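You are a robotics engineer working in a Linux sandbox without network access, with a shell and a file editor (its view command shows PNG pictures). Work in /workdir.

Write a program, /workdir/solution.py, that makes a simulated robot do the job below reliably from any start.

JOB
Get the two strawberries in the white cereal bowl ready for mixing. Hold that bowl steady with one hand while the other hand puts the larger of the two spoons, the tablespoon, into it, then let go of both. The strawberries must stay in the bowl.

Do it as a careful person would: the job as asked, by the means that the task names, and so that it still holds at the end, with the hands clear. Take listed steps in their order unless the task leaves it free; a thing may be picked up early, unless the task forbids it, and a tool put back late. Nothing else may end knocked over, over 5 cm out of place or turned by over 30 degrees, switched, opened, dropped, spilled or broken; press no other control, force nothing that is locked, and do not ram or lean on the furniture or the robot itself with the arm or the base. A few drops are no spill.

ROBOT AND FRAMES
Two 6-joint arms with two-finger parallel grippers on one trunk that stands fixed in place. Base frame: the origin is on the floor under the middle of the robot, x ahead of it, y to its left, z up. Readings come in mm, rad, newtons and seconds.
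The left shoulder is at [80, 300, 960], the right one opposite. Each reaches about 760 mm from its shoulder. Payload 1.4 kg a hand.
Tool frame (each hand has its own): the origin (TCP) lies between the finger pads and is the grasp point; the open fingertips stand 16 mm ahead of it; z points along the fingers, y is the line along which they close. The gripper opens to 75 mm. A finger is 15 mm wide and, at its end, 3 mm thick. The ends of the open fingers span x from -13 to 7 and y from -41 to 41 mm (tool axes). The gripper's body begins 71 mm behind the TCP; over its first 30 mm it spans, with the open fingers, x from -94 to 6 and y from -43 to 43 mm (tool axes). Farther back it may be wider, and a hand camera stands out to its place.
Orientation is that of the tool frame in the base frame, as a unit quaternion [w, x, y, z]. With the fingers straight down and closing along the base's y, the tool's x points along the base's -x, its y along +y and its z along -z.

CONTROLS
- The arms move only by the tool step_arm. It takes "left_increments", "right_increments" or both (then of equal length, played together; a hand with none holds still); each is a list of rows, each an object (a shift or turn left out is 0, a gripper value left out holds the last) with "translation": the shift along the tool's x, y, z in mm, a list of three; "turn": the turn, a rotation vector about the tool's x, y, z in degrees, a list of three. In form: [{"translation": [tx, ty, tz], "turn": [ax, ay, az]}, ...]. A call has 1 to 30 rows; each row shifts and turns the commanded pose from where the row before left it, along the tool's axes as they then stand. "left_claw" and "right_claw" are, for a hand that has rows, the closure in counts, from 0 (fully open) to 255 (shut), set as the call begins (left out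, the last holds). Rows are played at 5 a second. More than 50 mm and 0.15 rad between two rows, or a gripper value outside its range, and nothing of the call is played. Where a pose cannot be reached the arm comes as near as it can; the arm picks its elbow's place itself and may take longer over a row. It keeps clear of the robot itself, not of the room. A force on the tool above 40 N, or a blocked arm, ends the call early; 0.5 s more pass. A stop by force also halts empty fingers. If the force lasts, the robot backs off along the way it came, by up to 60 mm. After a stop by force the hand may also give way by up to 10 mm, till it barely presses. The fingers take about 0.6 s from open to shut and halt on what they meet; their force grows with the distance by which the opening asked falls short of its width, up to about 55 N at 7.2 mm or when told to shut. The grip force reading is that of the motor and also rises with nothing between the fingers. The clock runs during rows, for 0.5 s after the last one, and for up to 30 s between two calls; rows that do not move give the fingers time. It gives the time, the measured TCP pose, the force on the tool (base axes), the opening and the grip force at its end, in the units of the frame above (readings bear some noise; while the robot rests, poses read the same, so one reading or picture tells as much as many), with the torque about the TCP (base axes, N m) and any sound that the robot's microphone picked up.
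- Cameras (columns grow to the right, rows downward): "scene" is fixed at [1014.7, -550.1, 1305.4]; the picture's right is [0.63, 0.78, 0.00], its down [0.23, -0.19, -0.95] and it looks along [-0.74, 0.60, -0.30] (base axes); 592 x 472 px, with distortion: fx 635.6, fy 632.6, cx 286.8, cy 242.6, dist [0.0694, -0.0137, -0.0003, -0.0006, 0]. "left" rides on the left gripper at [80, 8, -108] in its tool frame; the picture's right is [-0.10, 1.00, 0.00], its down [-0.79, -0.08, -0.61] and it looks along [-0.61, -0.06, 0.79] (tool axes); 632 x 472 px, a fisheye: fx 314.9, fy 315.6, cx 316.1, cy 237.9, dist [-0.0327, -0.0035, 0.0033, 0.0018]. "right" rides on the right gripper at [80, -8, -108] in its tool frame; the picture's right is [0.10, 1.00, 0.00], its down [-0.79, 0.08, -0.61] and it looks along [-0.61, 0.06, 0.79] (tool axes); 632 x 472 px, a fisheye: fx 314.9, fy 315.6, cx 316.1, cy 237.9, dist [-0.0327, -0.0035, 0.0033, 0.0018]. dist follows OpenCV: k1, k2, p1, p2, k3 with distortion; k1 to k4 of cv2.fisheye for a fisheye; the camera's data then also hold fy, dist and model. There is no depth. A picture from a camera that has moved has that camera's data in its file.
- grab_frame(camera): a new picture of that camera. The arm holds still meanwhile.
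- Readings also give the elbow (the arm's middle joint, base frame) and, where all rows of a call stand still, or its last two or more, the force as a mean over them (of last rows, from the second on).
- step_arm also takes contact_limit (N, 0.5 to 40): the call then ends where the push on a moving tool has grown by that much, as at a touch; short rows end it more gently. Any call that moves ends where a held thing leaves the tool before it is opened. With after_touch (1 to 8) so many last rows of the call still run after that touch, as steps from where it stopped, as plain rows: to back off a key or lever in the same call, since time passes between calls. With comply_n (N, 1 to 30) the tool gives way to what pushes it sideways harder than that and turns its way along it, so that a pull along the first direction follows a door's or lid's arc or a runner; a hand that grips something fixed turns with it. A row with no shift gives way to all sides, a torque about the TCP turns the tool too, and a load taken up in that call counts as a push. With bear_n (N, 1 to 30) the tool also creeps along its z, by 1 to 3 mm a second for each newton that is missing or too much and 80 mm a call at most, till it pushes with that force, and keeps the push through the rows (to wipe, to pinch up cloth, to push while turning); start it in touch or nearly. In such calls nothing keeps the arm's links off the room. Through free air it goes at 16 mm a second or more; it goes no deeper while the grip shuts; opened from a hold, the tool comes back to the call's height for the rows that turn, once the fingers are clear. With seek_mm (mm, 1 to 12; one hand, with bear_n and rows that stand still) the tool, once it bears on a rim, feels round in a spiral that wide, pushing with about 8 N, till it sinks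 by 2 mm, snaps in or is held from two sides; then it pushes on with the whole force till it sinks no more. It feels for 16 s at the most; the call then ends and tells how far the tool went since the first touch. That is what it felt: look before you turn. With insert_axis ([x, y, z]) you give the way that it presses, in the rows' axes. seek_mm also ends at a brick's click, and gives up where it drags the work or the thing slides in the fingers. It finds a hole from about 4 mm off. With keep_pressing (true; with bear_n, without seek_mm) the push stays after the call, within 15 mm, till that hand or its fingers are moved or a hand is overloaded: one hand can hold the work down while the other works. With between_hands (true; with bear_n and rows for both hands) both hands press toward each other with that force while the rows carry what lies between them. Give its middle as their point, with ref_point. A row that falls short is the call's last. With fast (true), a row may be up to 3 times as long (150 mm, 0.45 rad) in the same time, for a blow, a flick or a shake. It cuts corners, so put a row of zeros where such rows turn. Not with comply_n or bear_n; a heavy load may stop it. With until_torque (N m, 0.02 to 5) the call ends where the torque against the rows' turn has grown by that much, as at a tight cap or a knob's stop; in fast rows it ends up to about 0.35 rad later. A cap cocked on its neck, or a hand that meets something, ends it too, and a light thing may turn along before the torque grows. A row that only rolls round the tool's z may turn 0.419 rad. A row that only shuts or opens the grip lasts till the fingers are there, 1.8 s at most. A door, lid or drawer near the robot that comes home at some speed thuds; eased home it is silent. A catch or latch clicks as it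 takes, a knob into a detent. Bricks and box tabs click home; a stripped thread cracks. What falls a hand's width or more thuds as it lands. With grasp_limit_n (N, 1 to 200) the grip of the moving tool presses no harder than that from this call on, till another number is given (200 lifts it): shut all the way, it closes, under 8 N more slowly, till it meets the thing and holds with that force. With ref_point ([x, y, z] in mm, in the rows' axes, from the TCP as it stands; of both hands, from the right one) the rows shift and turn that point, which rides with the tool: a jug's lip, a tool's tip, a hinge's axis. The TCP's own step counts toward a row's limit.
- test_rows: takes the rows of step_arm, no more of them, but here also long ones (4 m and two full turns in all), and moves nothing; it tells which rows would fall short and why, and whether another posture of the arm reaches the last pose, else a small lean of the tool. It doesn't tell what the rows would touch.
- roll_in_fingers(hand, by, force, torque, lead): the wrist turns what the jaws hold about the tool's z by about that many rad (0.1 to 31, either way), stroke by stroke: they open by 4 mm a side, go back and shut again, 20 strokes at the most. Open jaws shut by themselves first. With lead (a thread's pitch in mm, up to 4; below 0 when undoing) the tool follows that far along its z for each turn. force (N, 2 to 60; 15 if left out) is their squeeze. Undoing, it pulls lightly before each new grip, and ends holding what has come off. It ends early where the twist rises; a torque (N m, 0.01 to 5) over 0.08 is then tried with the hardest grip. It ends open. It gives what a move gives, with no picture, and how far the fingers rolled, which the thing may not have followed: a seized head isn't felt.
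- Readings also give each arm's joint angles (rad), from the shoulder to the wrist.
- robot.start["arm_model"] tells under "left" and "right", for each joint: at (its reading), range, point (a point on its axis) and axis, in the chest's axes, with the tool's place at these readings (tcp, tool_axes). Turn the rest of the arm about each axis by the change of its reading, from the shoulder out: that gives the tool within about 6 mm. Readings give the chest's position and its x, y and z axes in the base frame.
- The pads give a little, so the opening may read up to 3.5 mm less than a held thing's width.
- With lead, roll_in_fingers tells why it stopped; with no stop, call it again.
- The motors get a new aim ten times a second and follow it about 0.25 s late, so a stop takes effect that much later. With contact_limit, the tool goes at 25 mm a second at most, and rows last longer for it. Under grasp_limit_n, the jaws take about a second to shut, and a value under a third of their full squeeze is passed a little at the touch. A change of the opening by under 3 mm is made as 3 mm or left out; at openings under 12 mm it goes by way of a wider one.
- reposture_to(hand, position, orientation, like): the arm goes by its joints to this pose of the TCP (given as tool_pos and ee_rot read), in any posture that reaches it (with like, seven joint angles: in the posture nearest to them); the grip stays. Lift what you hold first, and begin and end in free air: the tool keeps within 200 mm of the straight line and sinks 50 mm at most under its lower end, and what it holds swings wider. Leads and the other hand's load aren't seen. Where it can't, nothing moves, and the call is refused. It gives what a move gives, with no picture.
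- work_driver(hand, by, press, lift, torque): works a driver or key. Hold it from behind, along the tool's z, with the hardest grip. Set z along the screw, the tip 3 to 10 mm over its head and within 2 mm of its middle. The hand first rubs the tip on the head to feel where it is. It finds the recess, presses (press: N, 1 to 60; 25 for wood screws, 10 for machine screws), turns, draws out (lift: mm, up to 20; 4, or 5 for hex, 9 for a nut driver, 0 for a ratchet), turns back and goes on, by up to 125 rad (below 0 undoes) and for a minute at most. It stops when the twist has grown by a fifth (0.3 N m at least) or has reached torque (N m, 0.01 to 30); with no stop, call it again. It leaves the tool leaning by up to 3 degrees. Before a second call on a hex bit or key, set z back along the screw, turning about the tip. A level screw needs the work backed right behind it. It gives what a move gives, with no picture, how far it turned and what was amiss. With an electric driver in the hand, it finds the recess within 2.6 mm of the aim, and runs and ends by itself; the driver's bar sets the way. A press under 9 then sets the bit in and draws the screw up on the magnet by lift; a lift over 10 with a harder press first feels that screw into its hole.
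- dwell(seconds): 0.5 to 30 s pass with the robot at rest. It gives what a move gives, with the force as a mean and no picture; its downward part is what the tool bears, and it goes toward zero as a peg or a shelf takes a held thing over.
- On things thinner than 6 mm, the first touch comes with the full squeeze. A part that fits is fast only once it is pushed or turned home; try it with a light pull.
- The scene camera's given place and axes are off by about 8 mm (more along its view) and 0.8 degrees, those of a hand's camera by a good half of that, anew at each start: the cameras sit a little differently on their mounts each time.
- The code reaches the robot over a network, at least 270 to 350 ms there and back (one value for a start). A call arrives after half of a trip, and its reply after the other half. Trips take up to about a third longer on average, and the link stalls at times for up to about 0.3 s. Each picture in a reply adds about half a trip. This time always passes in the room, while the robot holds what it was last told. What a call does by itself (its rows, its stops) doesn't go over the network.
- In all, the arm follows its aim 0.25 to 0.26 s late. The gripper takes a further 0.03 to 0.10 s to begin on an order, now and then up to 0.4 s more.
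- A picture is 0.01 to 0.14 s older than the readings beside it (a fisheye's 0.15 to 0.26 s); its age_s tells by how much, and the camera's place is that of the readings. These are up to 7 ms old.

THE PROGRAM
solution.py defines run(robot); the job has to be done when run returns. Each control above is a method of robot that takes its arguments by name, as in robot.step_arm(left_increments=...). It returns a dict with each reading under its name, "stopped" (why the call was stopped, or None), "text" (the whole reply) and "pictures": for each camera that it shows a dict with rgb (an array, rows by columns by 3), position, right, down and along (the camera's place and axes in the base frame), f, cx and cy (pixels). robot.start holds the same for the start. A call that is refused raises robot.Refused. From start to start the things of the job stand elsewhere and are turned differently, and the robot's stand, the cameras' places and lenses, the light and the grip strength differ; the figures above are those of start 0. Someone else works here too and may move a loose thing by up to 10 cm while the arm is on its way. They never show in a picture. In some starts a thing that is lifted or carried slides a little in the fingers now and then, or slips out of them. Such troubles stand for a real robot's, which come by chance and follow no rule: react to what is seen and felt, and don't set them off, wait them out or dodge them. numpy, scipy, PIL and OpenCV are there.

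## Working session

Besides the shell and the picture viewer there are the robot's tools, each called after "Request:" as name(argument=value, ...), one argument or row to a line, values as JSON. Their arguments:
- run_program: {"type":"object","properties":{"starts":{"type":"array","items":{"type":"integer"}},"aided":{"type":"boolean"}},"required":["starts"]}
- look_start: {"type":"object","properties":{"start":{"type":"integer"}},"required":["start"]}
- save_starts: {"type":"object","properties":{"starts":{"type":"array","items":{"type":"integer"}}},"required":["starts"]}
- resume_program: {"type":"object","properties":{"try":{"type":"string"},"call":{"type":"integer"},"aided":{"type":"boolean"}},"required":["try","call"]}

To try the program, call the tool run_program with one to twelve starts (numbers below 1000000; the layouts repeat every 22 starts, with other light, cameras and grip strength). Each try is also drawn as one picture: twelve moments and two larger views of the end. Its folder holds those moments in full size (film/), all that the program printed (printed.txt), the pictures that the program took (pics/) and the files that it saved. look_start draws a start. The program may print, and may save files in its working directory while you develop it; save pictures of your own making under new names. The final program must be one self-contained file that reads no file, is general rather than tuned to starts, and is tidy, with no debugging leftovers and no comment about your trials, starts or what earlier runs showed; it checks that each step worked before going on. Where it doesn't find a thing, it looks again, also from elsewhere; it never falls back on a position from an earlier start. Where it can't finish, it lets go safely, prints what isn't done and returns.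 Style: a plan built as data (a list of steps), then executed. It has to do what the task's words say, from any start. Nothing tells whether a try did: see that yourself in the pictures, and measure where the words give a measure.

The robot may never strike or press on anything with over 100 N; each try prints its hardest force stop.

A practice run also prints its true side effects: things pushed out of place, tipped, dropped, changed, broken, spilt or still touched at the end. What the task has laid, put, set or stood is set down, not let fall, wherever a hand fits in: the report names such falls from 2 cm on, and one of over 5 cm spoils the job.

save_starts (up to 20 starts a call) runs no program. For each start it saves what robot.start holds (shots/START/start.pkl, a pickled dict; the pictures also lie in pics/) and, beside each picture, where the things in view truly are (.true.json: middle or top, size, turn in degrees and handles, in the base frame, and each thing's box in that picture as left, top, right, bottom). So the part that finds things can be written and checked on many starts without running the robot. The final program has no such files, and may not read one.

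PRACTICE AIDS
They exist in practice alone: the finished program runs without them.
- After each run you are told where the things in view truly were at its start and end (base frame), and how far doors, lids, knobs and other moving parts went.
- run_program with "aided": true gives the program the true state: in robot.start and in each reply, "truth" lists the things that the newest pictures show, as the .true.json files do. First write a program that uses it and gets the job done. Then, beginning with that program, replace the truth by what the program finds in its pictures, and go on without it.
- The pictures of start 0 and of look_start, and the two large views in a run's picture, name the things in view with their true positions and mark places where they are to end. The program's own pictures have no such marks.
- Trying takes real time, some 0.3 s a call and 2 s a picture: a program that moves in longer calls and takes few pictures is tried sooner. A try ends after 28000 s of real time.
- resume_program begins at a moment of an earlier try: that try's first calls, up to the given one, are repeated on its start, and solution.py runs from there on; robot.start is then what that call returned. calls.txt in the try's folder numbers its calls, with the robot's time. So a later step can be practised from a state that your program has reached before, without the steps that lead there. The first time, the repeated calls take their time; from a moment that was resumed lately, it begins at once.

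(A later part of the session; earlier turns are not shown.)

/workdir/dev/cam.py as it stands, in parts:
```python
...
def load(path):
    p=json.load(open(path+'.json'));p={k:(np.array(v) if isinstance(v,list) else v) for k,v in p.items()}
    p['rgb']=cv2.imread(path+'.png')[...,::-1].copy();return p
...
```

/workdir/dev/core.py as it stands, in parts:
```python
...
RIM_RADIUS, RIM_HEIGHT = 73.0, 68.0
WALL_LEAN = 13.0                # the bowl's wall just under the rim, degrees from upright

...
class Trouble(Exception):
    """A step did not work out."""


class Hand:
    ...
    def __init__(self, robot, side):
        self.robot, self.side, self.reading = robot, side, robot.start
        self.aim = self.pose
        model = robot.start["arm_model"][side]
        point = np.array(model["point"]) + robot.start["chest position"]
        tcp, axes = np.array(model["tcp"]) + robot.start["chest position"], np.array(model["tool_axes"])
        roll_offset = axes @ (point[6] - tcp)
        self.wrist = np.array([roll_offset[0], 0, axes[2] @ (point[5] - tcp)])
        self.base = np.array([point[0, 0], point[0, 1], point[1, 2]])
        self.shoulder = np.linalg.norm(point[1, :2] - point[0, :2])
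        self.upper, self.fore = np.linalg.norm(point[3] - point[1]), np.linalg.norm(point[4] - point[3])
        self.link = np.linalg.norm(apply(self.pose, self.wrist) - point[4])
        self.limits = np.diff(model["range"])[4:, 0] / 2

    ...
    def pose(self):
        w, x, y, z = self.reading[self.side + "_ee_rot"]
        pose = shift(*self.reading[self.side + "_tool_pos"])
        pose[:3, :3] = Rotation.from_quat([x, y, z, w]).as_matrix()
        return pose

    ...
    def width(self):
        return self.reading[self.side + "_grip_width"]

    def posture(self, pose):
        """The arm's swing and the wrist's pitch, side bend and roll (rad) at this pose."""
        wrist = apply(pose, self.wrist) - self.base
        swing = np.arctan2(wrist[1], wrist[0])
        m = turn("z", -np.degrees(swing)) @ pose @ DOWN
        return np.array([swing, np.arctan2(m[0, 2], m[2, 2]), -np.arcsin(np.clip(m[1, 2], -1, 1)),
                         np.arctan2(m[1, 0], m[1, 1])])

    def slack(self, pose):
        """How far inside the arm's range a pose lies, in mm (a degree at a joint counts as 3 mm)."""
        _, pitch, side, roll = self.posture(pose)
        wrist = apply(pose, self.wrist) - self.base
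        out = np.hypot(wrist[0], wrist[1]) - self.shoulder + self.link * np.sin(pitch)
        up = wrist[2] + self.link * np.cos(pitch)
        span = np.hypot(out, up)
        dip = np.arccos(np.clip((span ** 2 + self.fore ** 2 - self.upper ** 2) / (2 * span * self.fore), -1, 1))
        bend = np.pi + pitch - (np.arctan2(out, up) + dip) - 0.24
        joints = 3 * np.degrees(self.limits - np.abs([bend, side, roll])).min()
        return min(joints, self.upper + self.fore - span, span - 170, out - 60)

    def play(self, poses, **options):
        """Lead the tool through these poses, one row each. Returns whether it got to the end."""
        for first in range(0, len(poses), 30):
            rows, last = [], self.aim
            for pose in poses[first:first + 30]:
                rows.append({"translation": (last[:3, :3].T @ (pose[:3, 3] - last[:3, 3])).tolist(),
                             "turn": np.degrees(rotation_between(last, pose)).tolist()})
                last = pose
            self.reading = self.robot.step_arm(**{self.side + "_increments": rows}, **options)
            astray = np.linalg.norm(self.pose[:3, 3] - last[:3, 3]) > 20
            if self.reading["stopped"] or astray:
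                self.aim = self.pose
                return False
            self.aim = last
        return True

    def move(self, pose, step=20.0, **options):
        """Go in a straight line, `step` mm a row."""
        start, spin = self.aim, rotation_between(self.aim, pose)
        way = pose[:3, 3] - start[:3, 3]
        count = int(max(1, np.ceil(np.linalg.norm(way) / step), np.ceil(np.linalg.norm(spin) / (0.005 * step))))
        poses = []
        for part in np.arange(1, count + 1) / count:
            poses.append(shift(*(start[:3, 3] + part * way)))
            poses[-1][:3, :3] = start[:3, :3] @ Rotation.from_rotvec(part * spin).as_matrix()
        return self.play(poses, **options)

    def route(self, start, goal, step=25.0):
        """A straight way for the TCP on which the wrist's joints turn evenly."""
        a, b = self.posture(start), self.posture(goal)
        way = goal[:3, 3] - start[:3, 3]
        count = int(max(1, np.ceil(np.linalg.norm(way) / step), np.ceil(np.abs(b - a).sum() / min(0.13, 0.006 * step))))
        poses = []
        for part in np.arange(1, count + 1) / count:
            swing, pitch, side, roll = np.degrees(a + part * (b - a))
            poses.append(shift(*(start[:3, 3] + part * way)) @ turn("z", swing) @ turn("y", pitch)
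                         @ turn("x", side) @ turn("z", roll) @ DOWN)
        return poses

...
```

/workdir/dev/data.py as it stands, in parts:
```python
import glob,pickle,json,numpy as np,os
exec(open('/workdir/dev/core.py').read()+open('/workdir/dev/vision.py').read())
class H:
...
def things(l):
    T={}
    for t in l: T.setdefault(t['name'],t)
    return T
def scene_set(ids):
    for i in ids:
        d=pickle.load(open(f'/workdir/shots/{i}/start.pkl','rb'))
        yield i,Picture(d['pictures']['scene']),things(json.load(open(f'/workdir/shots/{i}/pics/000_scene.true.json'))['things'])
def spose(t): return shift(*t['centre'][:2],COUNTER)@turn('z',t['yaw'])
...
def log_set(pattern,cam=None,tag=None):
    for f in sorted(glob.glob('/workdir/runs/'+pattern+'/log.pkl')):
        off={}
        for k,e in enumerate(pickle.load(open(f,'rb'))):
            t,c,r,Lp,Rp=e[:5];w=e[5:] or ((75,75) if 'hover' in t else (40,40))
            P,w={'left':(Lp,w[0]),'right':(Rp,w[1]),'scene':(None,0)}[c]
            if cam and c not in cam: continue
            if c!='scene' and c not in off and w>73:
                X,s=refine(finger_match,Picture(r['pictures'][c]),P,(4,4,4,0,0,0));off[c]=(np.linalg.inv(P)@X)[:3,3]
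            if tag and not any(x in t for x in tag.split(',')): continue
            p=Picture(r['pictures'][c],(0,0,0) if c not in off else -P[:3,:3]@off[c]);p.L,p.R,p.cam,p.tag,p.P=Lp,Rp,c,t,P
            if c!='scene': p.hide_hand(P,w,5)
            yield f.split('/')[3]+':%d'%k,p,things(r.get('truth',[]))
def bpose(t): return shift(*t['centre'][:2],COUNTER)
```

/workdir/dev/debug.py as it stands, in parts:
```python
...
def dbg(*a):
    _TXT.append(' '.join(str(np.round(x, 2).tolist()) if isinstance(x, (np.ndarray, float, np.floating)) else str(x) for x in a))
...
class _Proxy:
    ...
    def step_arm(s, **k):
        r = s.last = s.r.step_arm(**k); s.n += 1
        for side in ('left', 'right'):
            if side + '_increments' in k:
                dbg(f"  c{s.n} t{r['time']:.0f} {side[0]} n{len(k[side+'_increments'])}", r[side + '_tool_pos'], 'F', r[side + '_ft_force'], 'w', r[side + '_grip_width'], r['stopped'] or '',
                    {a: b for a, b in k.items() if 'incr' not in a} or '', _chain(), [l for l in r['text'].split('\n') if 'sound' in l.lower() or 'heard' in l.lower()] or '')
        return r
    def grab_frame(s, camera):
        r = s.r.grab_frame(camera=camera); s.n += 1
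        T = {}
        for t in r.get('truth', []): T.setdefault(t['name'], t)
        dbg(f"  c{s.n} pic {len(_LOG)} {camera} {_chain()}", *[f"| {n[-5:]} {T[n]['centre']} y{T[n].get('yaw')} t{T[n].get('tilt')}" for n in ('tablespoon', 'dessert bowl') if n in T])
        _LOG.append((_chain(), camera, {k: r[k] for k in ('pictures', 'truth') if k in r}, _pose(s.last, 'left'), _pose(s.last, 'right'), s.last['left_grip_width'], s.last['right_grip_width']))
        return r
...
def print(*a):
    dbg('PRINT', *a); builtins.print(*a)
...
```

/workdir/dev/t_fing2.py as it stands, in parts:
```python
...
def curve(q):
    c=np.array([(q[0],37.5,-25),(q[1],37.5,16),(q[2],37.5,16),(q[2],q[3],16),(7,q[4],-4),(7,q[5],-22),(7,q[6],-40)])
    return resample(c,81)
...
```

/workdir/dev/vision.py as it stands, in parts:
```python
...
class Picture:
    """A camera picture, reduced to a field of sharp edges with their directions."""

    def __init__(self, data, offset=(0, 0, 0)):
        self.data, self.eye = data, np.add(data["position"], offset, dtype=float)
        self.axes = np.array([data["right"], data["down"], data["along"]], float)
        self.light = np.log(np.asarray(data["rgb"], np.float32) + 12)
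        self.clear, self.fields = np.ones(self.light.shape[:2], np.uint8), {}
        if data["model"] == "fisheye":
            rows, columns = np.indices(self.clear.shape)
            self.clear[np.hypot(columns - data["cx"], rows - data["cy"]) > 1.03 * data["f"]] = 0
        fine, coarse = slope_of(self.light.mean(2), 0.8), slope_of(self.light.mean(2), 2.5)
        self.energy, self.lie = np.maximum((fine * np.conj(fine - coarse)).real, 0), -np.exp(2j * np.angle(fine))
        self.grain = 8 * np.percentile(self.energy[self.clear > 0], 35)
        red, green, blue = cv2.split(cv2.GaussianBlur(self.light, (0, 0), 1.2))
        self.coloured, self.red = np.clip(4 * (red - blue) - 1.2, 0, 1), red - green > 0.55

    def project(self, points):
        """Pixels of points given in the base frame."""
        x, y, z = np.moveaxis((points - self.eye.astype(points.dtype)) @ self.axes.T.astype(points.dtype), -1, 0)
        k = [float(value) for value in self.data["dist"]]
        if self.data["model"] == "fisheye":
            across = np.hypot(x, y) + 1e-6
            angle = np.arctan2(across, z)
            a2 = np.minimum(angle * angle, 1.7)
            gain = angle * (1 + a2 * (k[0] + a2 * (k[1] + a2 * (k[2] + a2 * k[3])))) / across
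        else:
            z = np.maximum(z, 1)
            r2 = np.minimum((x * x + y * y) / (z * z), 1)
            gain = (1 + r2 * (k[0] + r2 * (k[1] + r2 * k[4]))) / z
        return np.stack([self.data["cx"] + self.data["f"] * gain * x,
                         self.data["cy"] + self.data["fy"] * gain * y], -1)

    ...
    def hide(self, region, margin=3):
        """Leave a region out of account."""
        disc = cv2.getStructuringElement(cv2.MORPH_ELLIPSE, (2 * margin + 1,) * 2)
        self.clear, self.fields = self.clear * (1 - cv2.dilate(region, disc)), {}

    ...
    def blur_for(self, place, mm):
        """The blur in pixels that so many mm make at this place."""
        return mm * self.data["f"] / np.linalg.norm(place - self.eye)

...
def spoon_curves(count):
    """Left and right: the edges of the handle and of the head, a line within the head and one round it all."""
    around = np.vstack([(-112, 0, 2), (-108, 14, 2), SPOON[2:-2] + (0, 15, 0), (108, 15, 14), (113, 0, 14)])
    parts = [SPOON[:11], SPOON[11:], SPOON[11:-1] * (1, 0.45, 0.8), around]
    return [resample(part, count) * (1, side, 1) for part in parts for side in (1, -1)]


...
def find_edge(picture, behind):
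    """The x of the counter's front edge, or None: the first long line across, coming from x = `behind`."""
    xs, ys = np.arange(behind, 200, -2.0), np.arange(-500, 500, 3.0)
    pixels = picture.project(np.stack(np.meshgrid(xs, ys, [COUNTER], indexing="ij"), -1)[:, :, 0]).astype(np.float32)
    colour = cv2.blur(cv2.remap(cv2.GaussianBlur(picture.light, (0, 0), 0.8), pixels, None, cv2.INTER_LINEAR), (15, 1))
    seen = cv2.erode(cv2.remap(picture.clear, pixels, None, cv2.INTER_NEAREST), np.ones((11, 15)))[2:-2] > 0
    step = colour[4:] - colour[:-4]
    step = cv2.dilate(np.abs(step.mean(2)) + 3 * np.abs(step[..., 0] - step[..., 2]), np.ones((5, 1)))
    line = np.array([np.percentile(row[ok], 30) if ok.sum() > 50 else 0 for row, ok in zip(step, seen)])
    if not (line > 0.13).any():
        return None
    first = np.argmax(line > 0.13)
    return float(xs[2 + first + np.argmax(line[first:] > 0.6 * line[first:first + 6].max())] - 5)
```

View /workdir/dev/m0.png

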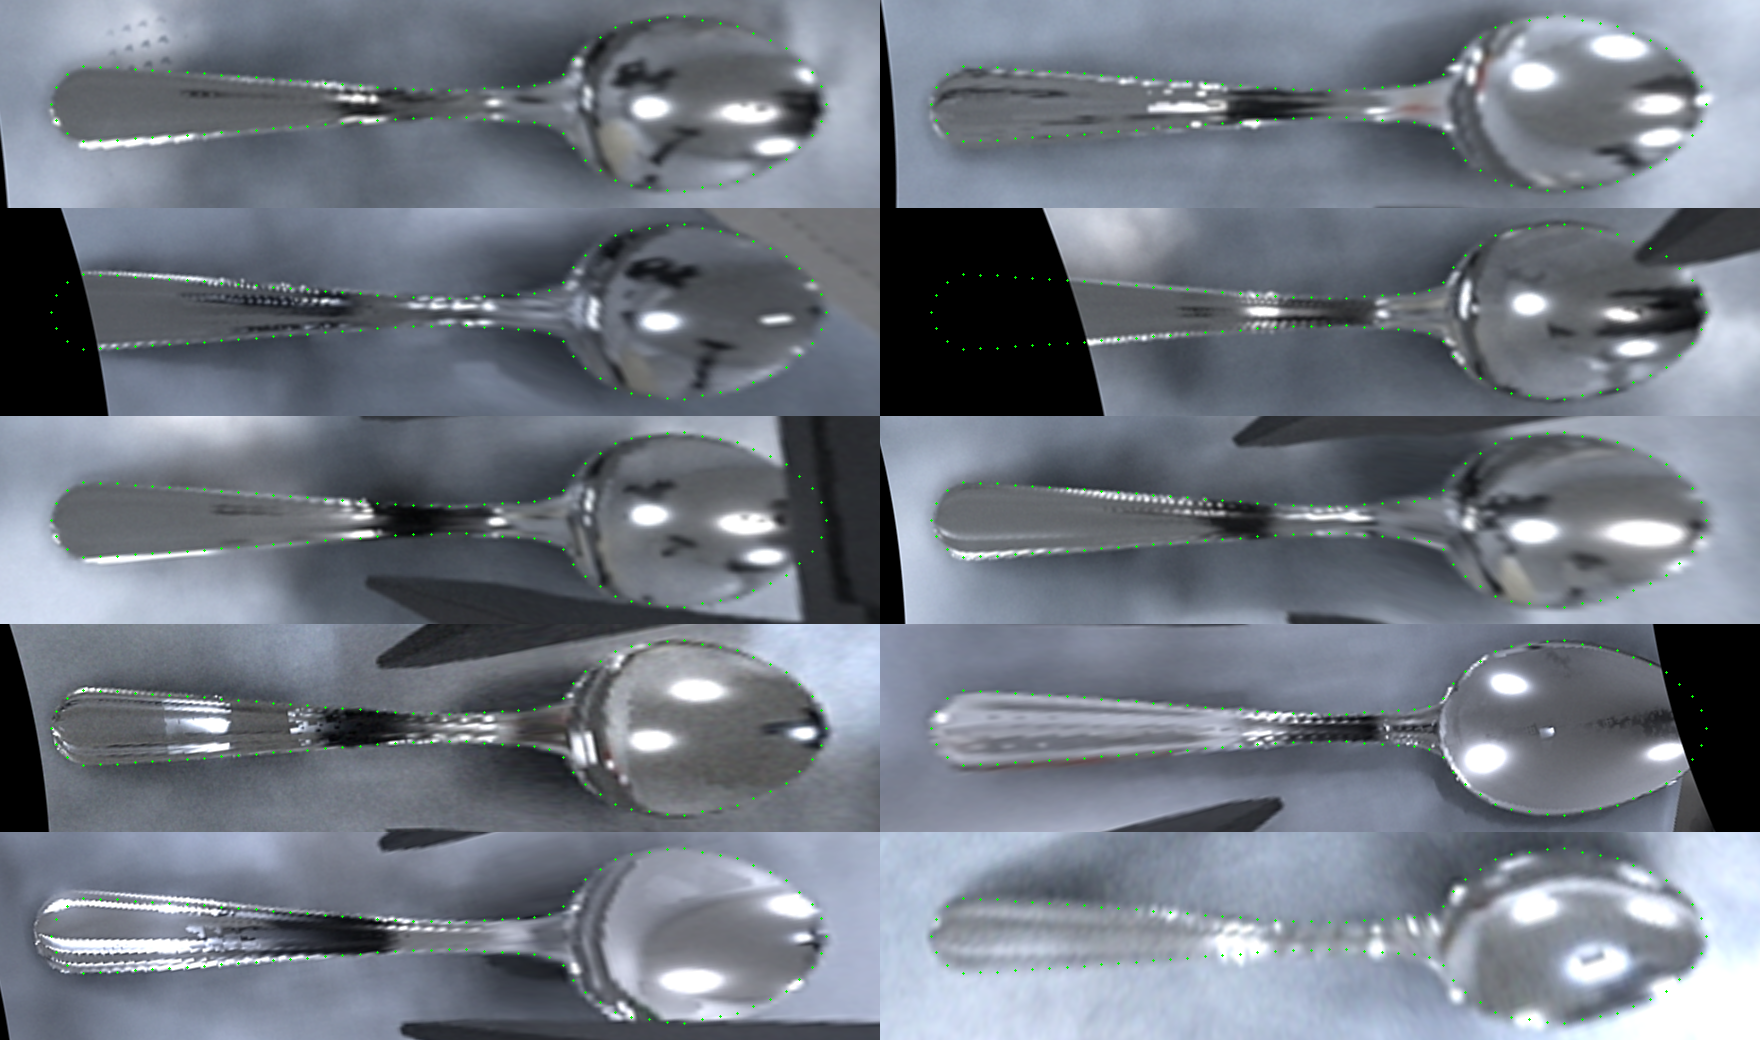

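```bash
cd /workdir/dev && cat > main.py <<'E'
"""Hold the white bowl by its rim with the right hand while the left hand lays the tablespoon in it.

Poses are 4 x 4 matrices in the base frame; lengths are in mm and angles in degrees unless said otherwise.
"""
import itertools

import cv2
import numpy as np
from scipy.spatial.transform import Rotation

COUNTER = 900.0                     # height of the worktop
RIM_RADIUS, RIM_HEIGHT = 73.0, 68.0
WALL_LEAN = 13.0                    # of the bowl's wall just under the rim, from upright
BOWL_OUTSIDE = ((76, 68), (72, 48), (62, 27), (45, 10), (32, 0))    # radius, height

# The tablespoon as it lies: distance from its middle toward the head, half width, height of its edge.
SPOON = np.array([(-97.5, 0, 2), (-95, 6.5, 2.3), (-90, 9.5, 3), (-80, 9.4, 5.3), (-60, 7.9, 10.3),
                  (-40, 6.2, 15.3), (-25, 5, 19), (-10, 3.9, 20), (5, 3.5, 20.3), (15, 3.9, 19.5),
                  (25, 4.9, 15), (30, 6.8, 12), (35, 13.2, 11.5), (45, 20, 11.5), (60, 22, 11.8),
                  (75, 19.3, 12.3), (87, 13.6, 13), (95, 6, 14), (97, 0, 14)])
NECK, HANDLE, REST = -8.0, -52.0, -26.0     # where it is taken to shift it, to put it in, and rests on the rim

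# One open finger's outline as the hand's camera sees it, in the tool frame.
FINGER = np.array([(-34, 37.5, -25), (-4.5, 37.5, 16), (5.2, 37.5, 16), (5.2, 40.6, 16),
                   (7, 42.3, -4), (7, 47.5, -22), (7, 55.7, -40)])
# The hand behind its fingertips, as balls in the tool frame: x, y, z, radius.
HAND_BALLS = np.array([(x, y, -85, 18) for x in (-80, -45, -8) for y in (-38, 0, 38)]
                      + [(-10, -28, -48, 16), (-10, 28, -48, 16), (90, 0, -122, 24), (45, 0, -132, 10),
                         (-44, 0, -130, 45), (-75, 0, -170, 55)], float)
DOWN = np.diag([-1.0, 1, -1, 1])    # fingers down, closing along y
SAFE_HEIGHT = COUNTER + 110         # the TCP travels no lower


class Trouble(Exception):
    """A step did not work out."""


# ---------------------------------------------------------------- geometry

def shift(x=0.0, y=0.0, z=0.0):
    pose = np.eye(4)
    pose[:3, 3] = x, y, z
    return pose


def turn(axis, degrees):
    c, s = np.cos(np.radians(degrees)), np.sin(np.radians(degrees))
    i, j = {"x": (1, 2), "y": (2, 0), "z": (0, 1)}[axis]
    pose = np.eye(4)
    pose[i, i], pose[i, j], pose[j, i], pose[j, j] = c, -s, s, c
    return pose


def apply(pose, points):
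    return np.asarray(points, float) @ pose[:3, :3].T + pose[:3, 3]


def rotation_between(a, b):
    return Rotation.from_matrix(a[:3, :3].T @ b[:3, :3]).as_rotvec()


def heading_of(pose):
    return np.degrees(np.arctan2(pose[1, 0], pose[0, 0]))


def wrap(degrees):
    return (degrees + 180) % 360 - 180


def apart(a, b):
    """The distance between two poses, seen from above."""
    return np.linalg.norm(a[:2, 3] - b[:2, 3])


def on_counter(x, y, heading=0.0):
    return shift(x, y, COUNTER) @ turn("z", heading)


def spoon_point(along):
    return np.array([along, 0, np.interp(along, SPOON[:, 0], SPOON[:, 2])])


def flattened(spoon, along=0.0):
    """A fitted pose of the spoon laid flat on the counter, with the point at `along` kept in place."""
    return on_counter(*apply(spoon, spoon_point(along))[:2], heading_of(spoon)) @ shift(-along)


def spoon_grip(along, lean, side=0.0, flip=0.0):
    """The tool in the spoon's frame, its fingertips on the counter, leaning along the spoon and across it."""
    height = 16 * np.cos(np.radians(lean)) + 6 * abs(np.sin(np.radians(lean)))
    slip = np.tan(np.radians(side)) * (spoon_point(along)[2] - height)
    return shift(along, slip, height) @ turn("x", side) @ turn("y", -lean) @ turn("z", flip) @ DOWN


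def rim_grip(bearing, lean, flip):
    """The tool in the bowl's frame, astride the rim."""
    return (turn("z", bearing) @ shift(RIM_RADIUS, 0, RIM_HEIGHT) @ turn("y", WALL_LEAN) @ turn("x", lean)
            @ turn("z", 90 + flip) @ DOWN)


def laid(heading, pitch, along=REST):
    """The spoon in the bowl's frame, head down inside and its handle on the rim."""
    return (turn("z", heading) @ shift(-RIM_RADIUS, 0, RIM_HEIGHT) @ turn("y", pitch)
            @ shift(*-spoon_point(along)) @ shift(z=1.5))


def glide(start, goal, spin=None):
    """Poses that lead from one level pose to another, turning by `spin` (the short way if None)."""
    spin = wrap(heading_of(goal) - heading_of(start)) if spin is None else spin
    way = goal[:3, 3] - start[:3, 3]
    count = int(max(np.linalg.norm(way) / 16, abs(spin) / 6)) + 1
    return [shift(*(part * way)) @ start @ turn("z", part * spin) for part in np.arange(1, count + 1) / count]


def resample(curve, count):
    run = np.r_[0, np.cumsum(np.linalg.norm(np.diff(curve, axis=0), axis=1))]
    return np.stack([np.interp(np.linspace(0, run[-1], count), run, column) for column in curve.T], 1)


def circle(radius, height, count):
    angle = np.linspace(0, 2 * np.pi, count)
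    return np.stack([radius * np.cos(angle), radius * np.sin(angle), np.full(count, height)], 1)


def varied(pose, offsets):
    """Copies of a pose, each shifted and turned in its own axes by a row of six offsets."""
    change = np.tile(np.eye(4), (len(offsets), 1, 1))
    change[:, :3, 3] = offsets[:, :3]
    change[:, :3, :3] = Rotation.from_rotvec(offsets[:, 3:], degrees=True).as_matrix()
    return pose @ change


# ---------------------------------------------------------------- seeing

def slope_of(layer, blur):
    layer = cv2.GaussianBlur(layer, (0, 0), blur)
    return cv2.Sobel(layer, -1, 1, 0) + 1j * cv2.Sobel(layer, -1, 0, 1)


class Picture:
    """A camera picture, reduced to a field of sharp edges with their directions."""

    def __init__(self, data, offset=(0, 0, 0)):
        self.data, self.eye = data, np.add(data["position"], offset, dtype=float)
        self.axes = np.array([data["right"], data["down"], data["along"]], float)
        self.light = np.log(np.asarray(data["rgb"], np.float32) + 12)
        self.clear, self.fields = np.ones(self.light.shape[:2], np.uint8), {}
        if data["model"] == "fisheye":
            rows, columns = np.indices(self.clear.shape)
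            self.clear[np.hypot(columns - data["cx"], rows - data["cy"]) > 1.03 * data["f"]] = 0
        fine, coarse = slope_of(self.light.mean(2), 0.8), slope_of(self.light.mean(2), 2.5)
        self.energy, self.lie = np.maximum((fine * np.conj(fine - coarse)).real, 0), -np.exp(2j * np.angle(fine))
        self.grain = 8 * np.percentile(self.energy[self.clear > 0], 35)
        red, green, blue = cv2.split(cv2.GaussianBlur(self.light, (0, 0), 1.2))
        self.warm, self.red = np.clip(4 * (red - blue) - 1.2, 0, 1), (red - green > 0.5).astype(np.uint8)

    def project(self, points):
        """Pixels of points given in the base frame."""
        x, y, z = np.moveaxis((points - self.eye.astype(points.dtype)) @ self.axes.T.astype(points.dtype), -1, 0)
        k = [float(value) for value in self.data["dist"]]
        if self.data["model"] == "fisheye":
            across = np.hypot(x, y) + 1e-6
            angle = np.arctan2(across, z)
            a2 = np.minimum(angle * angle, 1.7)
            gain = angle * (1 + a2 * (k[0] + a2 * (k[1] + a2 * (k[2] + a2 * k[3])))) / across
        else:
            z = np.maximum(z, 1)
            r2 = np.minimum((x * x + y * y) / (z * z), 1)
            gain = (1 + r2 * (k[0] + r2 * (k[1] + r2 * k[4]))) / z
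        return np.stack([self.data["cx"] + self.data["f"] * gain * x,
                         self.data["cy"] + self.data["fy"] * gain * y], -1)

    def region(self, points, hull=True):
        """The pixels within the hull of some points in the room, or within a closed line through them."""
        pixels = np.clip(self.project(points), -9999, 9999).astype(np.int32)
        return cv2.fillPoly(np.zeros_like(self.clear), [cv2.convexHull(pixels) if hull else pixels], 1)

    def hide(self, region, margin=3):
        """Leave a region out of account."""
        disc = cv2.getStructuringElement(cv2.MORPH_ELLIPSE, (2 * margin + 1,) * 2)
        self.clear, self.fields = self.clear * (1 - cv2.dilate(region, disc)), {}

    def hide_hand(self, hand, margin=5):
        finger = np.vstack([FINGER, (7, 68, -58), (7, 37.5, -75), (-60, 37.5, -65)]) + (0, hand.width / 2 - 37.5, 0)
        body = np.array([(x, y, z) for x, z in ((-94, -68), (6, -68), (6, -130)) for y in (-55, 0, 55)])
        for part in (finger, finger * (1, -1, 1), body):
            self.hide(self.region(apply(hand.pose, part)), margin)

    def hide_bowl(self, bowl):
        self.hide(self.region(apply(bowl, np.vstack([circle(*ring, 40) for ring in BOWL_OUTSIDE]))))

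    def hide_coloured(self, margin):
        self.hide(cv2.morphologyEx((self.warm > 0.3).astype(np.uint8), cv2.MORPH_OPEN, np.ones((5, 5))), margin)

    def hide_floor(self, edge):
        corners = np.array([(edge, -700), (edge, 700), (edge + 500, 700), (edge + 500, -700), (edge, -700)])
        self.hide(1 - self.region(resample(np.c_[corners, np.full(5, COUNTER)], 381), hull=False))

    def field(self, floor, blur):
        """Per pixel: the edge's direction as a doubled angle, any edge or warm colour, and whether it shows."""
        blur = max(0.5, round(2 * blur) / 2)
        if (floor, blur) not in self.fields:
            strength = self.energy / (self.energy + self.grain + floor)
            layers = np.dstack([strength * self.lie.real, strength * self.lie.imag,
                                np.maximum(strength, self.warm), self.clear]) * self.clear[..., None]
            self.fields[floor, blur] = cv2.GaussianBlur(layers.astype(np.float32), (0, 0), blur)
        return self.fields[floor, blur]

    def blur_for(self, place, mm):
        """The blur in pixels that so many mm make at this place."""
        return mm * self.data["f"] / np.linalg.norm(place - self.eye)

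    def trace(self, poses, curve, field):
        """For each pose, as means over a curve: the edge along it and any edge there; less if little shows."""
        poses = poses.astype(np.float32)
        pixels = self.project(curve.astype(np.float32) @ poses[:, :3, :3].transpose(0, 2, 1) + poses[:, None, :3, 3])
        found = cv2.remap(field, (pixels[:, 1:] + pixels[:, :-1]) / 2, None, cv2.INTER_LINEAR)
        du, dv = np.moveaxis(np.diff(pixels, axis=1), -1, 0)
        along = (found[..., 0] * (du * du - dv * dv) + found[..., 1] * 2 * du * dv) / (du * du + dv * dv + 1e-3)
        seen = 0.6 * found[..., 3].mean(1) + 0.4
        return along.mean(1) / seen, found[..., 2].mean(1) / seen


def spoon_curves(count):
    """Left and right: the edges of the handle and of the head, a line within the head and one round it all."""
    around = np.vstack([(-112, 0, 2), (-108, 14, 2), SPOON[2:-2] + (0, 15, 0), (108, 15, 14), (113, 0, 14)])
    parts = [SPOON[:11], SPOON[11:], SPOON[11:-1] * (1, 0.45, 0.8), around]
    return [resample(part, count) * (1, side, 1) for part in parts for side in (1, -1)]


SPOON_CURVES = {True: spoon_curves(10), False: spoon_curves(33)}


def spoon_match(picture, poses, blur, coarse=False):
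    """High where handle and head are outlined on both sides, the head glints, and the ground around is plain."""
    field = picture.field(0.15, blur)
    along, busy = np.array([picture.trace(poses, curve, field) for curve in SPOON_CURVES[coarse]]).transpose(1, 0, 2)
    edges = 0.65 * along[:4] + 0.35 * busy[:4]
    return (edges.mean(0) + edges.min(0)) / 2 + 0.3 * busy[4:6].min(0) - 0.8 * busy[6:].mean(0)


def outline_match(picture, poses, blur):
    """High where the spoon's outline runs along edges, whatever lies around it."""
    field = picture.field(0.1, blur)
    return np.mean([picture.trace(poses, curve, field)[0] for curve in SPOON_CURVES[False][:4]], axis=0)


def bowl_match(picture, poses, blur, coarse=False):
    """High where the rim is outlined and the wall under it is plain."""
    count, field = 41 if coarse else 121, picture.field(0.005, blur)
    rim = picture.trace(poses, circle(RIM_RADIUS + 0.5, RIM_HEIGHT - 1, count), field)[0]
    return rim - 0.7 * picture.trace(poses, circle(RIM_RADIUS - 10, RIM_HEIGHT - 16, count // 2), field)[1]


def finger_match(picture, poses, blur):
    """High where both open fingers are outlined."""
    outline, field = resample(FINGER, 81), picture.field(0.3, blur)
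    return sum(picture.trace(poses, outline * (1, side, 1), field)[0] for side in (1, -1)) / 2


def refine(match, picture, pose, spread, doubt=0.005, seed=0):
    """The best (pose, score) near a pose, by a shrinking random search; straying one `spread` costs `doubt`."""
    random, spread = np.random.default_rng(seed), np.array(spread, float)
    mean, scatter = np.zeros(6), np.diag(spread)
    for mm in (3.0, 2.5, 2.0, 2.0, 1.5, 1.5, 1.0, 1.0, 0.8, 0.8, 0.6, 0.6):
        offsets = mean + random.standard_normal((150 * np.count_nonzero(spread), len(scatter))) @ scatter
        scores = match(picture, varied(pose, offsets), picture.blur_for(pose[:3, 3], mm))
        best = offsets[np.argsort(doubt * ((offsets / (spread + 1e-9)) ** 2).sum(1) - scores)[:30]]
        scatter = np.vstack([(best - mean) / np.sqrt(len(best)), np.diag(spread) * 0.03])
        mean = best.mean(0)
    pose = varied(pose, mean[None])
    return pose[0], float(match(picture, pose, picture.blur_for(pose[0, :3, 3], 0.6))[0])


def fit(match, picture, pose, spread, doubt=0.005):
    """The best of several searches near a pose."""
    return max((refine(match, picture, pose, spread, doubt, seed) for seed in range(3)), key=lambda item: item[1])


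def search(match, picture, middle, span, headings, spread):
    """The best (pose, score) on the counter within `span` of `middle`."""
    grid = np.mgrid[-span[0]:span[0]:5, -span[1]:span[1]:5].reshape(2, -1).T + middle[:2, 3]
    poses = np.tile(on_counter(0, 0), (len(grid), 1, 1))
    poses[:, :2, 3] = grid
    blur = picture.blur_for(middle[:3, 3], 3)
    scores = np.array([match(picture, poses @ turn("z", heading), blur, True) for heading in headings])
    found = []
    for _ in range(4):
        h, p = np.unravel_index(scores.argmax(), scores.shape)
        found.append(refine(match, picture, poses[p] @ turn("z", headings[h]), spread))
        scores[np.ix_(np.abs(wrap(np.subtract(headings, headings[h]))) < 25,
                      np.linalg.norm(grid - grid[p], axis=1) < 25)] = -9
    return max(found, key=lambda item: item[1])


def find_edge(picture, behind):
    """The x of the counter's front edge, or None: the first long line across, coming from x = `behind`."""
    xs, ys = np.arange(behind, behind - 300, -2.0), np.arange(-500, 500, 3.0)
    pixels = picture.project(np.stack(np.meshgrid(xs, ys, [COUNTER], indexing="ij"), -1)[:, :, 0]).astype(np.float32)
    colour = cv2.blur(cv2.remap(cv2.GaussianBlur(picture.light, (0, 0), 0.8), pixels, None, cv2.INTER_LINEAR), (15, 1))
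    seen = cv2.erode(cv2.remap(picture.clear, pixels, None, cv2.INTER_NEAREST), np.ones((11, 15)))[2:-2] > 0
    step = colour[4:] - colour[:-4]
    step = cv2.dilate(np.abs(step.mean(2)) + 3 * np.abs(step[..., 0] - step[..., 2]), np.ones((5, 1)))
    line = np.array([np.percentile(row[ok], 30) if ok.sum() > 50 else 0 for row, ok in zip(step, seen)])
    if not (line > 0.13).any():
        return None
    first = np.argmax(line > 0.13)
    return float(xs[2 + first + np.argmax(line[first:] > 0.6 * line[first:first + 6].max())] - 2)


def berries_in(picture, bowl):
    """How much red shows within the rim, in square mm."""
    red = picture.red * picture.clear * picture.region(apply(bowl, circle(RIM_RADIUS, RIM_HEIGHT, 40)))
    return red.sum() / picture.blur_for(apply(bowl, (0, 0, 20)), 1) ** 2


# ---------------------------------------------------------------- moving

class Hand:
    """One arm: its kinematics, its camera, and moves to poses given in the base frame."""

    def __init__(self, robot, side):
        self.robot, self.side, self.reading = robot, side, robot.start
        self.aim = self.pose            # the commanded pose, from which the rows count
        self.mount = None               # how far the camera sits from its given place, in the tool frame
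        model = robot.start["arm_model"][side]
        point = np.array(model["point"]) + robot.start["chest position"]
        tcp, axes = np.array(model["tcp"]) + robot.start["chest position"], np.array(model["tool_axes"])
        self.wrist = np.array([axes[0] @ (point[6] - tcp), 0, axes[2] @ (point[5] - tcp)])
        self.base = np.array([point[0, 0], point[0, 1], point[1, 2]])
        self.shoulder = np.linalg.norm(point[1, :2] - point[0, :2])
        self.upper, self.fore = np.linalg.norm(point[3] - point[1]), np.linalg.norm(point[4] - point[3])
        self.link = np.linalg.norm(apply(self.pose, self.wrist) - point[4])
        self.limits = np.diff(model["range"])[4:, 0] / 2

    @property
    def pose(self):
        w, x, y, z = self.reading[self.side + "_ee_rot"]
        pose = shift(*self.reading[self.side + "_tool_pos"])
        pose[:3, :3] = Rotation.from_quat([x, y, z, w]).as_matrix()
        return pose

    @property
    def width(self):
        return self.reading[self.side + "_grip_width"]

    def bearing(self, pose):
        """The direction from the shoulder to a pose, seen from above."""
        return np.degrees(np.arctan2(pose[1, 3] - self.base[1], pose[0, 3] - self.base[0]))

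    def posture(self, pose):
        """The arm's swing and the wrist's pitch, side bend and roll (rad) at this pose."""
        wrist = apply(pose, self.wrist) - self.base
        swing = np.arctan2(wrist[1], wrist[0])
        m = turn("z", -np.degrees(swing)) @ pose @ DOWN
        return np.array([swing, np.arctan2(m[0, 2], m[2, 2]), -np.arcsin(np.clip(m[1, 2], -1, 1)),
                         np.arctan2(m[1, 0], m[1, 1])])

    def slack(self, pose):
        """How far inside the arm's range a pose lies, in mm (a degree at a joint counts as 3 mm)."""
        _, pitch, side, roll = self.posture(pose)
        wrist = apply(pose, self.wrist) - self.base
        out = np.hypot(wrist[0], wrist[1]) - self.shoulder + self.link * np.sin(pitch)
        up = wrist[2] + self.link * np.cos(pitch)
        span = np.hypot(out, up)
        dip = np.arccos(np.clip((span ** 2 + self.fore ** 2 - self.upper ** 2) / (2 * span * self.fore), -1, 1))
        bend = np.pi + pitch - (np.arctan2(out, up) + dip) - 0.24
        joints = 3 * np.degrees(self.limits - np.abs([bend, side, roll])).min()
        return min(joints, self.upper + self.fore - span, span - 170, out - 60)

    def play(self, poses, **options):
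        """Lead the tool through these poses, one row each, and let it come to rest."""
        poses = list(poses) + [poses[-1]]
        for first in range(0, len(poses), 30):
            rows, last = [], self.aim
            for pose in poses[first:first + 30]:
                rows.append({"translation": (last[:3, :3].T @ (pose[:3, 3] - last[:3, 3])).tolist(),
                             "turn": np.degrees(rotation_between(last, pose)).tolist()})
                last = pose
            self.reading = self.robot.step_arm(**{self.side + "_increments": rows}, **options)
            if self.reading["stopped"] or np.linalg.norm(self.pose[:3, 3] - last[:3, 3]) > 30:
                self.aim = self.pose
                raise Trouble(f"the {self.side} arm stopped: {self.reading['stopped'] or 'it fell short'}")
            self.aim = last

    def move(self, pose, step=12.0, **options):
        """Go in a straight line, `step` mm a row."""
        start, spin = self.aim, rotation_between(self.aim, pose)
        way = pose[:3, 3] - start[:3, 3]
        count = int(max(np.linalg.norm(way) / step, np.linalg.norm(spin) / (0.005 * step))) + 1
        poses = []
        for part in np.arange(1, count + 1) / count:
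            poses.append(shift(*(start[:3, 3] + part * way)))
            poses[-1][:3, :3] = start[:3, :3] @ Rotation.from_rotvec(part * spin).as_matrix()
        self.play(poses, **options)

    def steer(self, pose, step=8.0, **options):
        """Go to a pose nearby, allowing for how far the tool now trails its command."""
        self.move(shift(*np.clip(self.aim[:3, 3] - self.pose[:3, 3], -10, 10)) @ pose, step, **options)

    def route(self, start, goal):
        """A straight way for the TCP on which the wrist's joints turn evenly."""
        a, b = self.posture(start), self.posture(goal)
        way = goal[:3, 3] - start[:3, 3]
        count = int(max(np.linalg.norm(way) / 25, np.abs(b - a).sum() / 0.13)) + 1
        poses = []
        for part in np.arange(1, count + 1) / count:
            swing, pitch, side, roll = np.degrees(a + part * (b - a))
            poses.append(shift(*(start[:3, 3] + part * way)) @ turn("z", swing) @ turn("y", pitch)
                         @ turn("x", side) @ turn("z", roll) @ DOWN)
        return poses

    def rise(self):
        """Lift the tool straight to a safe height, or as near to it as the arm gets."""
        for lift in np.arange(SAFE_HEIGHT - self.aim[2, 3], 0, -10):
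            if self.slack(shift(z=lift) @ self.aim) > 3:
                return self.move(shift(z=lift) @ self.aim, 20)

    def travel(self, goal, **options):
        """Go to a pose over the top of the things on the counter."""
        self.rise()
        lifts = [lift for lift in np.arange(SAFE_HEIGHT - goal[2, 3], 0, -10) if self.slack(shift(z=lift) @ goal) > 3]
        over = shift(z=lifts[0]) @ goal if lifts else goal
        self.play(self.route(self.aim, over) + (self.route(over, goal) if lifts else []), **options)

    def point_at(self, place, distance=150):
        """Bring a place into the clear part of the camera's view, from as steeply above as the arm can."""
        for back, tilt in itertools.product((0, 50, 100), range(15, 50, 5)):
            pose = (shift(*place[:3, 3]) @ turn("z", self.bearing(place)) @ shift(-back) @ turn("y", -tilt)
                    @ shift(z=distance) @ DOWN)
            if self.slack(pose) > 10:
                return self.travel(pose, **self.claw(75))
        raise Trouble("that place is out of reach")

    def claw(self, opening):
        return {self.side + "_claw": int(round(255 * (1 - opening / 75)))}

    def fingers(self, opening, force=200):
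        self.play([self.aim] * (7 if opening == 0 else 3), **self.claw(opening), grasp_limit_n=force)

    def look(self):
        """A picture from the hand's camera, whose true place on the hand is taken from the open fingers."""
        data = self.robot.grab_frame(camera=self.side)["pictures"][self.side]
        if self.mount is None and self.width > 73:
            fingers, score = refine(finger_match, Picture(data), self.pose, (4, 4, 4, 0, 0, 0))
            if score > 0.35:
                self.mount = (np.linalg.inv(fingers) @ self.pose)[:3, 3]
            dbg("mount", self.side, self.mount, score)  # DEBUG
        picture = Picture(data, (0, 0, 0) if self.mount is None else self.pose[:3, :3] @ self.mount)
        picture.hide_hand(self, 14 if self.mount is None else 5)
        return picture


# ---------------------------------------------------------------- the job

class Job:
    """What is known about the counter, and the steps of the job."""

    def __init__(self, robot):
        self.robot, self.left, self.right = robot, Hand(robot, "left"), Hand(robot, "right")
        self.edge = self.bowl = self.spoon = None   # as last seen
        self.hold = None                            # the right tool in the bowl's frame
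        self.ways = []                              # (lean, heading, pitch) by which the spoon can go in
        self.grip = self.goal = None                # the left tool in the spoon's frame; the spoon in the bowl's
        self.trail = []                             # the left tool's poses since it took the spoon
        self.spoon_is_in = False

    # -- looking

    def scene(self):
        return Picture(self.robot.grab_frame(camera="scene")["pictures"]["scene"])

    def locate(self, hand, see, hints, what):
        """Point a hand at each hinted place till `see` finds the thing in the middle of its view."""
        for place in hints:
            for _ in range(3):
                hand.point_at(place)
                found = see(hand.look(), place)
                if found is None:
                    break
                if apart(found, place) < 40:
                    return found
                place = shift(*found[:2, 3], place[2, 3])
        raise Trouble(f"{what} is not to be seen")

    def see_bowl(self, picture, place):
        pose, score = search(bowl_match, picture, on_counter(*place[:2, 3]), (150, 200), [0], (9, 9, 8, 0, 0, 0))
        dbg("see_bowl", pose[:3, 3], score, berries_in(picture, pose))  # DEBUG
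        return pose if score > 0.33 and berries_in(picture, pose) > 100 else None

    def bare(self, picture):
        """Keep of a picture only the bare counter and the cutlery on it."""
        picture.hide_bowl(self.bowl)
        picture.hide_floor(self.edge - 3)
        picture.hide_coloured(11)
        return picture

    def see_spoon(self, picture, place, span=(130, 150), least=0.33):
        pose, score = search(spoon_match, self.bare(picture), place, span, range(0, 360, 6), (8, 8, 8, 0, 2, 3))
        dbg("see_spoon", pose[:3, 3], heading_of(pose), score)  # DEBUG
        return flattened(pose) if score > least else None

    def bowl_hints(self):
        pose, score = search(bowl_match, self.scene(), on_counter(540, -80), (220, 330), [0], (5, 5, 0, 0, 0, 0))
        dbg("scene bowl", pose[:3, 3], score)  # DEBUG
        seen = ([pose] if score > 0.3 else []) + ([] if self.bowl is None else [self.bowl])
        sweep = [on_counter(x, y) for x in (480, 620) for y in (-150, -350, 50)]
        return [shift(z=40) @ place for place in seen + sweep]

    def spoon_hints(self):
        if self.spoon is not None:
            yield self.spoon
        pose, score = search(spoon_match, self.bare(self.scene()), on_counter(self.edge + 130, 120), (150, 260),
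                             range(0, 360, 6), (4, 4, 0, 0, 0, 3))
        dbg("scene spoon", pose[:3, 3], heading_of(pose), score)  # DEBUG
        if score > 0.25:
            yield pose
        for behind, y in itertools.product((110, 220), (170, 20, 320)):
            yield on_counter(self.edge + behind, y)

    def sight_spoon(self, along):
        """Correct the spoon's pose from close by. Seen end-on, only its place across the view is sure."""
        picture = self.bare(self.left.look())
        pose, score = fit(spoon_match, picture, self.spoon, (6, 6, 5, 0, 2.5, 3))
        change = np.linalg.inv(self.spoon @ shift(along)) @ flattened(pose, along) @ shift(along)
        sight = picture.eye - self.spoon[:3, 3]
        steep = sight[2] > 0.7 * np.hypot(*sight[:2])
        dbg("sight_spoon", change[:3, 3], heading_of(change), 'z', apply(pose, spoon_point(along))[2] - COUNTER - spoon_point(along)[2], score, steep)  # DEBUG
        if score < (0.28 if steep else 0.15) or np.linalg.norm(change[:2, 3]) > 25:
            raise Trouble("the tablespoon is no longer where it lay")
        if not steep:
            change = shift(y=change[1, 3])
        self.spoon = self.spoon @ shift(along) @ change @ shift(-along)

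    def sight_bowl(self):
        """The bowl's pose as the right hand sees it, with the tilt that the hand's own unknown lean gives it."""
        picture = self.right.look()
        pose, score = fit(bowl_match, picture, self.bowl @ shift(z=RIM_HEIGHT * 0), (6, 6, 6, 2.5, 2.5, 0))
        dbg("sight_bowl", pose[:3, 3], np.degrees(rotation_between(np.eye(4), pose)), score, 'rim', apply(pose, (0, 0, RIM_HEIGHT)))  # DEBUG
        if score < 0.28 or apart(pose, self.bowl) > 30:
            raise Trouble("the bowl is no longer where it stood")
        return pose

    def sight_carried(self):
        """The carried spoon's pose as the right hand sees it; as reckoned from the left arm if it is unclear."""
        reckoned = self.left.pose @ np.linalg.inv(self.grip)
        picture = self.right.look()
        picture.hide_hand(self.left, 3)
        pose, score = fit(outline_match, picture, reckoned, (8, 6, 8, 0, 5, 3), 0.01)
        dbg("sight_carried", pose[:3, 3], (np.linalg.inv(reckoned) @ pose)[:3, 3], np.degrees(rotation_between(reckoned, pose)), score)  # DEBUG
        return pose if score > 0.25 else reckoned

    def see_spoon_in_bowl(self, picture):
        """Whether the spoon lies with its head down in the bowl."""
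        picture.hide_coloured(2)
        poses = np.array([self.bowl @ laid(heading, pitch, along) @ turn("z", skew) for heading, pitch, along, skew
                          in itertools.product(range(0, 360, 6), (8, 16, 24), (-32, -20, -8), (-14, -7, 0, 7, 14))])
        scores = spoon_match(picture, poses, picture.blur_for(self.bowl[:3, 3], 3), True)
        pose, score = max((refine(spoon_match, picture, poses[index], (6, 5, 6, 0, 4, 4))
                           for index in np.argsort(-scores)[:4]), key=lambda item: item[1])
        head = apply(np.linalg.inv(self.bowl) @ pose, spoon_point(60))
        dbg("in_bowl", pose[:3, 3], heading_of(pose), head, score)  # DEBUG
        return score > 0.25 and np.hypot(*head[:2]) < 55 and head[2] < RIM_HEIGHT

    # -- planning

    def clearance(self, pose, holding=True):
        """The least gap between the left hand at this pose and the counter, the bowl and the hand on it."""
        balls, radius = apply(pose, HAND_BALLS[:, :3]), HAND_BALLS[:, 3]
        height, out = balls[:, 2] - COUNTER, np.linalg.norm(balls[:, :2] - self.bowl[:2, 3], axis=1) - RIM_RADIUS - 3
        gaps = [np.hypot(np.maximum(self.edge - 8 - balls[:, 0], 0), np.maximum(height, 0)),
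                np.hypot(np.maximum(out, 0), np.maximum(height - RIM_HEIGHT, 0))]
        if holding:
            others = apply(self.bowl @ self.hold, HAND_BALLS[:, :3])
            gaps.append((np.linalg.norm(balls[:, None] - others, axis=2) - radius).min(1) - 5)
        return (np.min(gaps, axis=0) - radius).min()

    def passable(self, spoons, grip, holding, margin=3):
        """Whether the left hand can lead the spoon through these poses without meeting anything."""
        for spoon in spoons:
            outline = apply(spoon, SPOON_CURVES[True][0].tolist() + SPOON_CURVES[True][2].tolist()
                            + SPOON_CURVES[True][1].tolist() + SPOON_CURVES[True][3].tolist())
            low = spoon[2, 3] > COUNTER + 1 and spoon[2, 3] < COUNTER + RIM_HEIGHT + 15
            if low and np.linalg.norm(outline[:, :2] - self.bowl[:2, 3], axis=1).min() < RIM_RADIUS + 12:
                return False
            if self.left.slack(spoon @ grip) < margin or self.clearance(spoon @ grip, holding) < 12:
                return False
        return True

    def plan_hold(self):
        """A grip on the near right of the rim from which the right camera overlooks the bowl."""
        def cost(choice):
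            return abs(choice[0] + 135) + 2 * abs(choice[1]) + choice[2] / 2

        for choice in sorted(itertools.product(range(-175, -84, 5), range(-45, 46, 5), (0, 180)), key=cost):
            pose = self.bowl @ rim_grip(*choice)
            if min(self.right.slack(pose), self.right.slack(pose @ shift(z=-50))) > 15:
                dbg("hold", choice)  # DEBUG
                return rim_grip(*choice)
        raise Trouble("the bowl is out of the right hand's reach")

    def plan_ways(self):
        """For each lean of the fingers along the handle, the best lie in the bowl that the left arm reaches."""
        def cost(lean, heading, pitch):
            return 0.5 * abs(lean - 42) + 0.3 * abs(heading + 62) + 2 * (20 - pitch)

        ways = []
        for lean in range(27, 73, 3):
            grip = spoon_grip(HANDLE, lean)
            choices = itertools.product([lean], range(-92, -16, 5), (20, 17, 14, 11, 8))
            for choice in sorted(choices, key=lambda choice: cost(*choice)):
                poses = [self.bowl @ laid(*choice[1:]) @ grip, self.bowl @ self.above(choice[1]) @ grip]
                if all(self.left.slack(pose) > 15 and self.clearance(pose) > 15 for pose in poses):
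                    ways.append(choice)
                    break
        if not ways:
            raise Trouble("the bowl is out of the left hand's reach")
        ways.sort(key=lambda way: cost(*way))
        dbg("ways", ways)  # DEBUG
        return [way for way in ways if way[2] >= ways[0][2] - 3]

    @staticmethod
    def above(heading):
        """The spoon in the bowl's frame, level over its place."""
        return shift(z=50) @ laid(heading, 0)

    def plan_carry(self, spoon, way):
        """The spoon's poses from where it lies to over the bowl, as low as may be; None if there is no such path."""
        grip, over = spoon_grip(HANDLE, way[0]), self.bowl @ self.above(way[1])
        outside = over @ shift(-150)
        for lift in (38, 60, over[2, 3] - COUNTER):
            stops = [spoon, shift(z=lift) @ spoon, shift(z=COUNTER + lift - over[2, 3]) @ outside, outside, over]
            path = [pose for start, goal in zip(stops, stops[1:]) for pose in glide(start, goal)]
            if self.passable([spoon], grip, True, 15) and self.passable(path, grip, True):
                return path
        return None

    def way_for(self, spoon, play=0):
        """The first way by which the spoon can go from this pose into the bowl, even if it is `play` mm off."""
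        for way in self.ways:
            grip = spoon_grip(HANDLE, way[0])
            nearby = [shift(x, y) @ spoon for x, y in ((play, 0), (-play, 0), (0, play), (0, -play))]
            if self.passable(nearby, grip, True, 15) and self.plan_carry(spoon, way):
                return way
        return None

    def plan_shift(self):
        """A grip on the neck and a path that leave the spoon handy: at the counter's edge, its head away."""
        place = on_counter(self.edge + 125, max(self.bowl[1, 3] + 330, 220))
        goals = {heading: place @ turn("z", heading) for heading in range(-180, 180, 10)}
        for heading in range(-50, 51, 10):
            goals[heading] = shift(97 * (np.cos(np.radians(heading)) - 1)) @ goals[heading]
        penalty = {heading: 0.5 * abs(heading + 10) + 100 * (abs(heading) > 50 or not self.way_for(goal, 10))
                   for heading, goal in goals.items()}
        grips = [choice for choice in itertools.product((NECK, -22, 8), range(-40, 41, 5), range(-35, 36, 5), (0, 180))
                 if self.passable([self.spoon, shift(z=50) @ self.spoon], spoon_grip(*choice), False, 12)]

        def cost(item):
            (along, lean, side, _), heading = item
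            return penalty[heading] + 0.4 * abs(along - NECK) + 0.5 * abs(lean) + 3 * abs(side) + 0.3 * side ** 2

        start = shift(z=24) @ self.spoon
        for choice, heading in sorted(itertools.product(grips, goals), key=cost):
            grip, goal = spoon_grip(*choice), shift(z=24) @ goals[heading]
            if not self.passable([goals[heading], shift(z=50) @ goals[heading]], grip, False, 10):
                continue
            spin = wrap(heading - heading_of(start))
            for whole, early in itertools.product((spin, spin - 360 * np.sign(spin)), (0, 0.3)):
                between = goal @ turn("z", (early - 1) * whole)
                path = glide(self.spoon, start) + glide(start, between, early * whole) + glide(between, goal, (1 - early) * whole)
                if self.passable(path, grip, False):
                    dbg("shift", choice, heading, whole, early, penalty[heading])  # DEBUG
                    return choice, path
        raise Trouble("the tablespoon is out of the left hand's reach")

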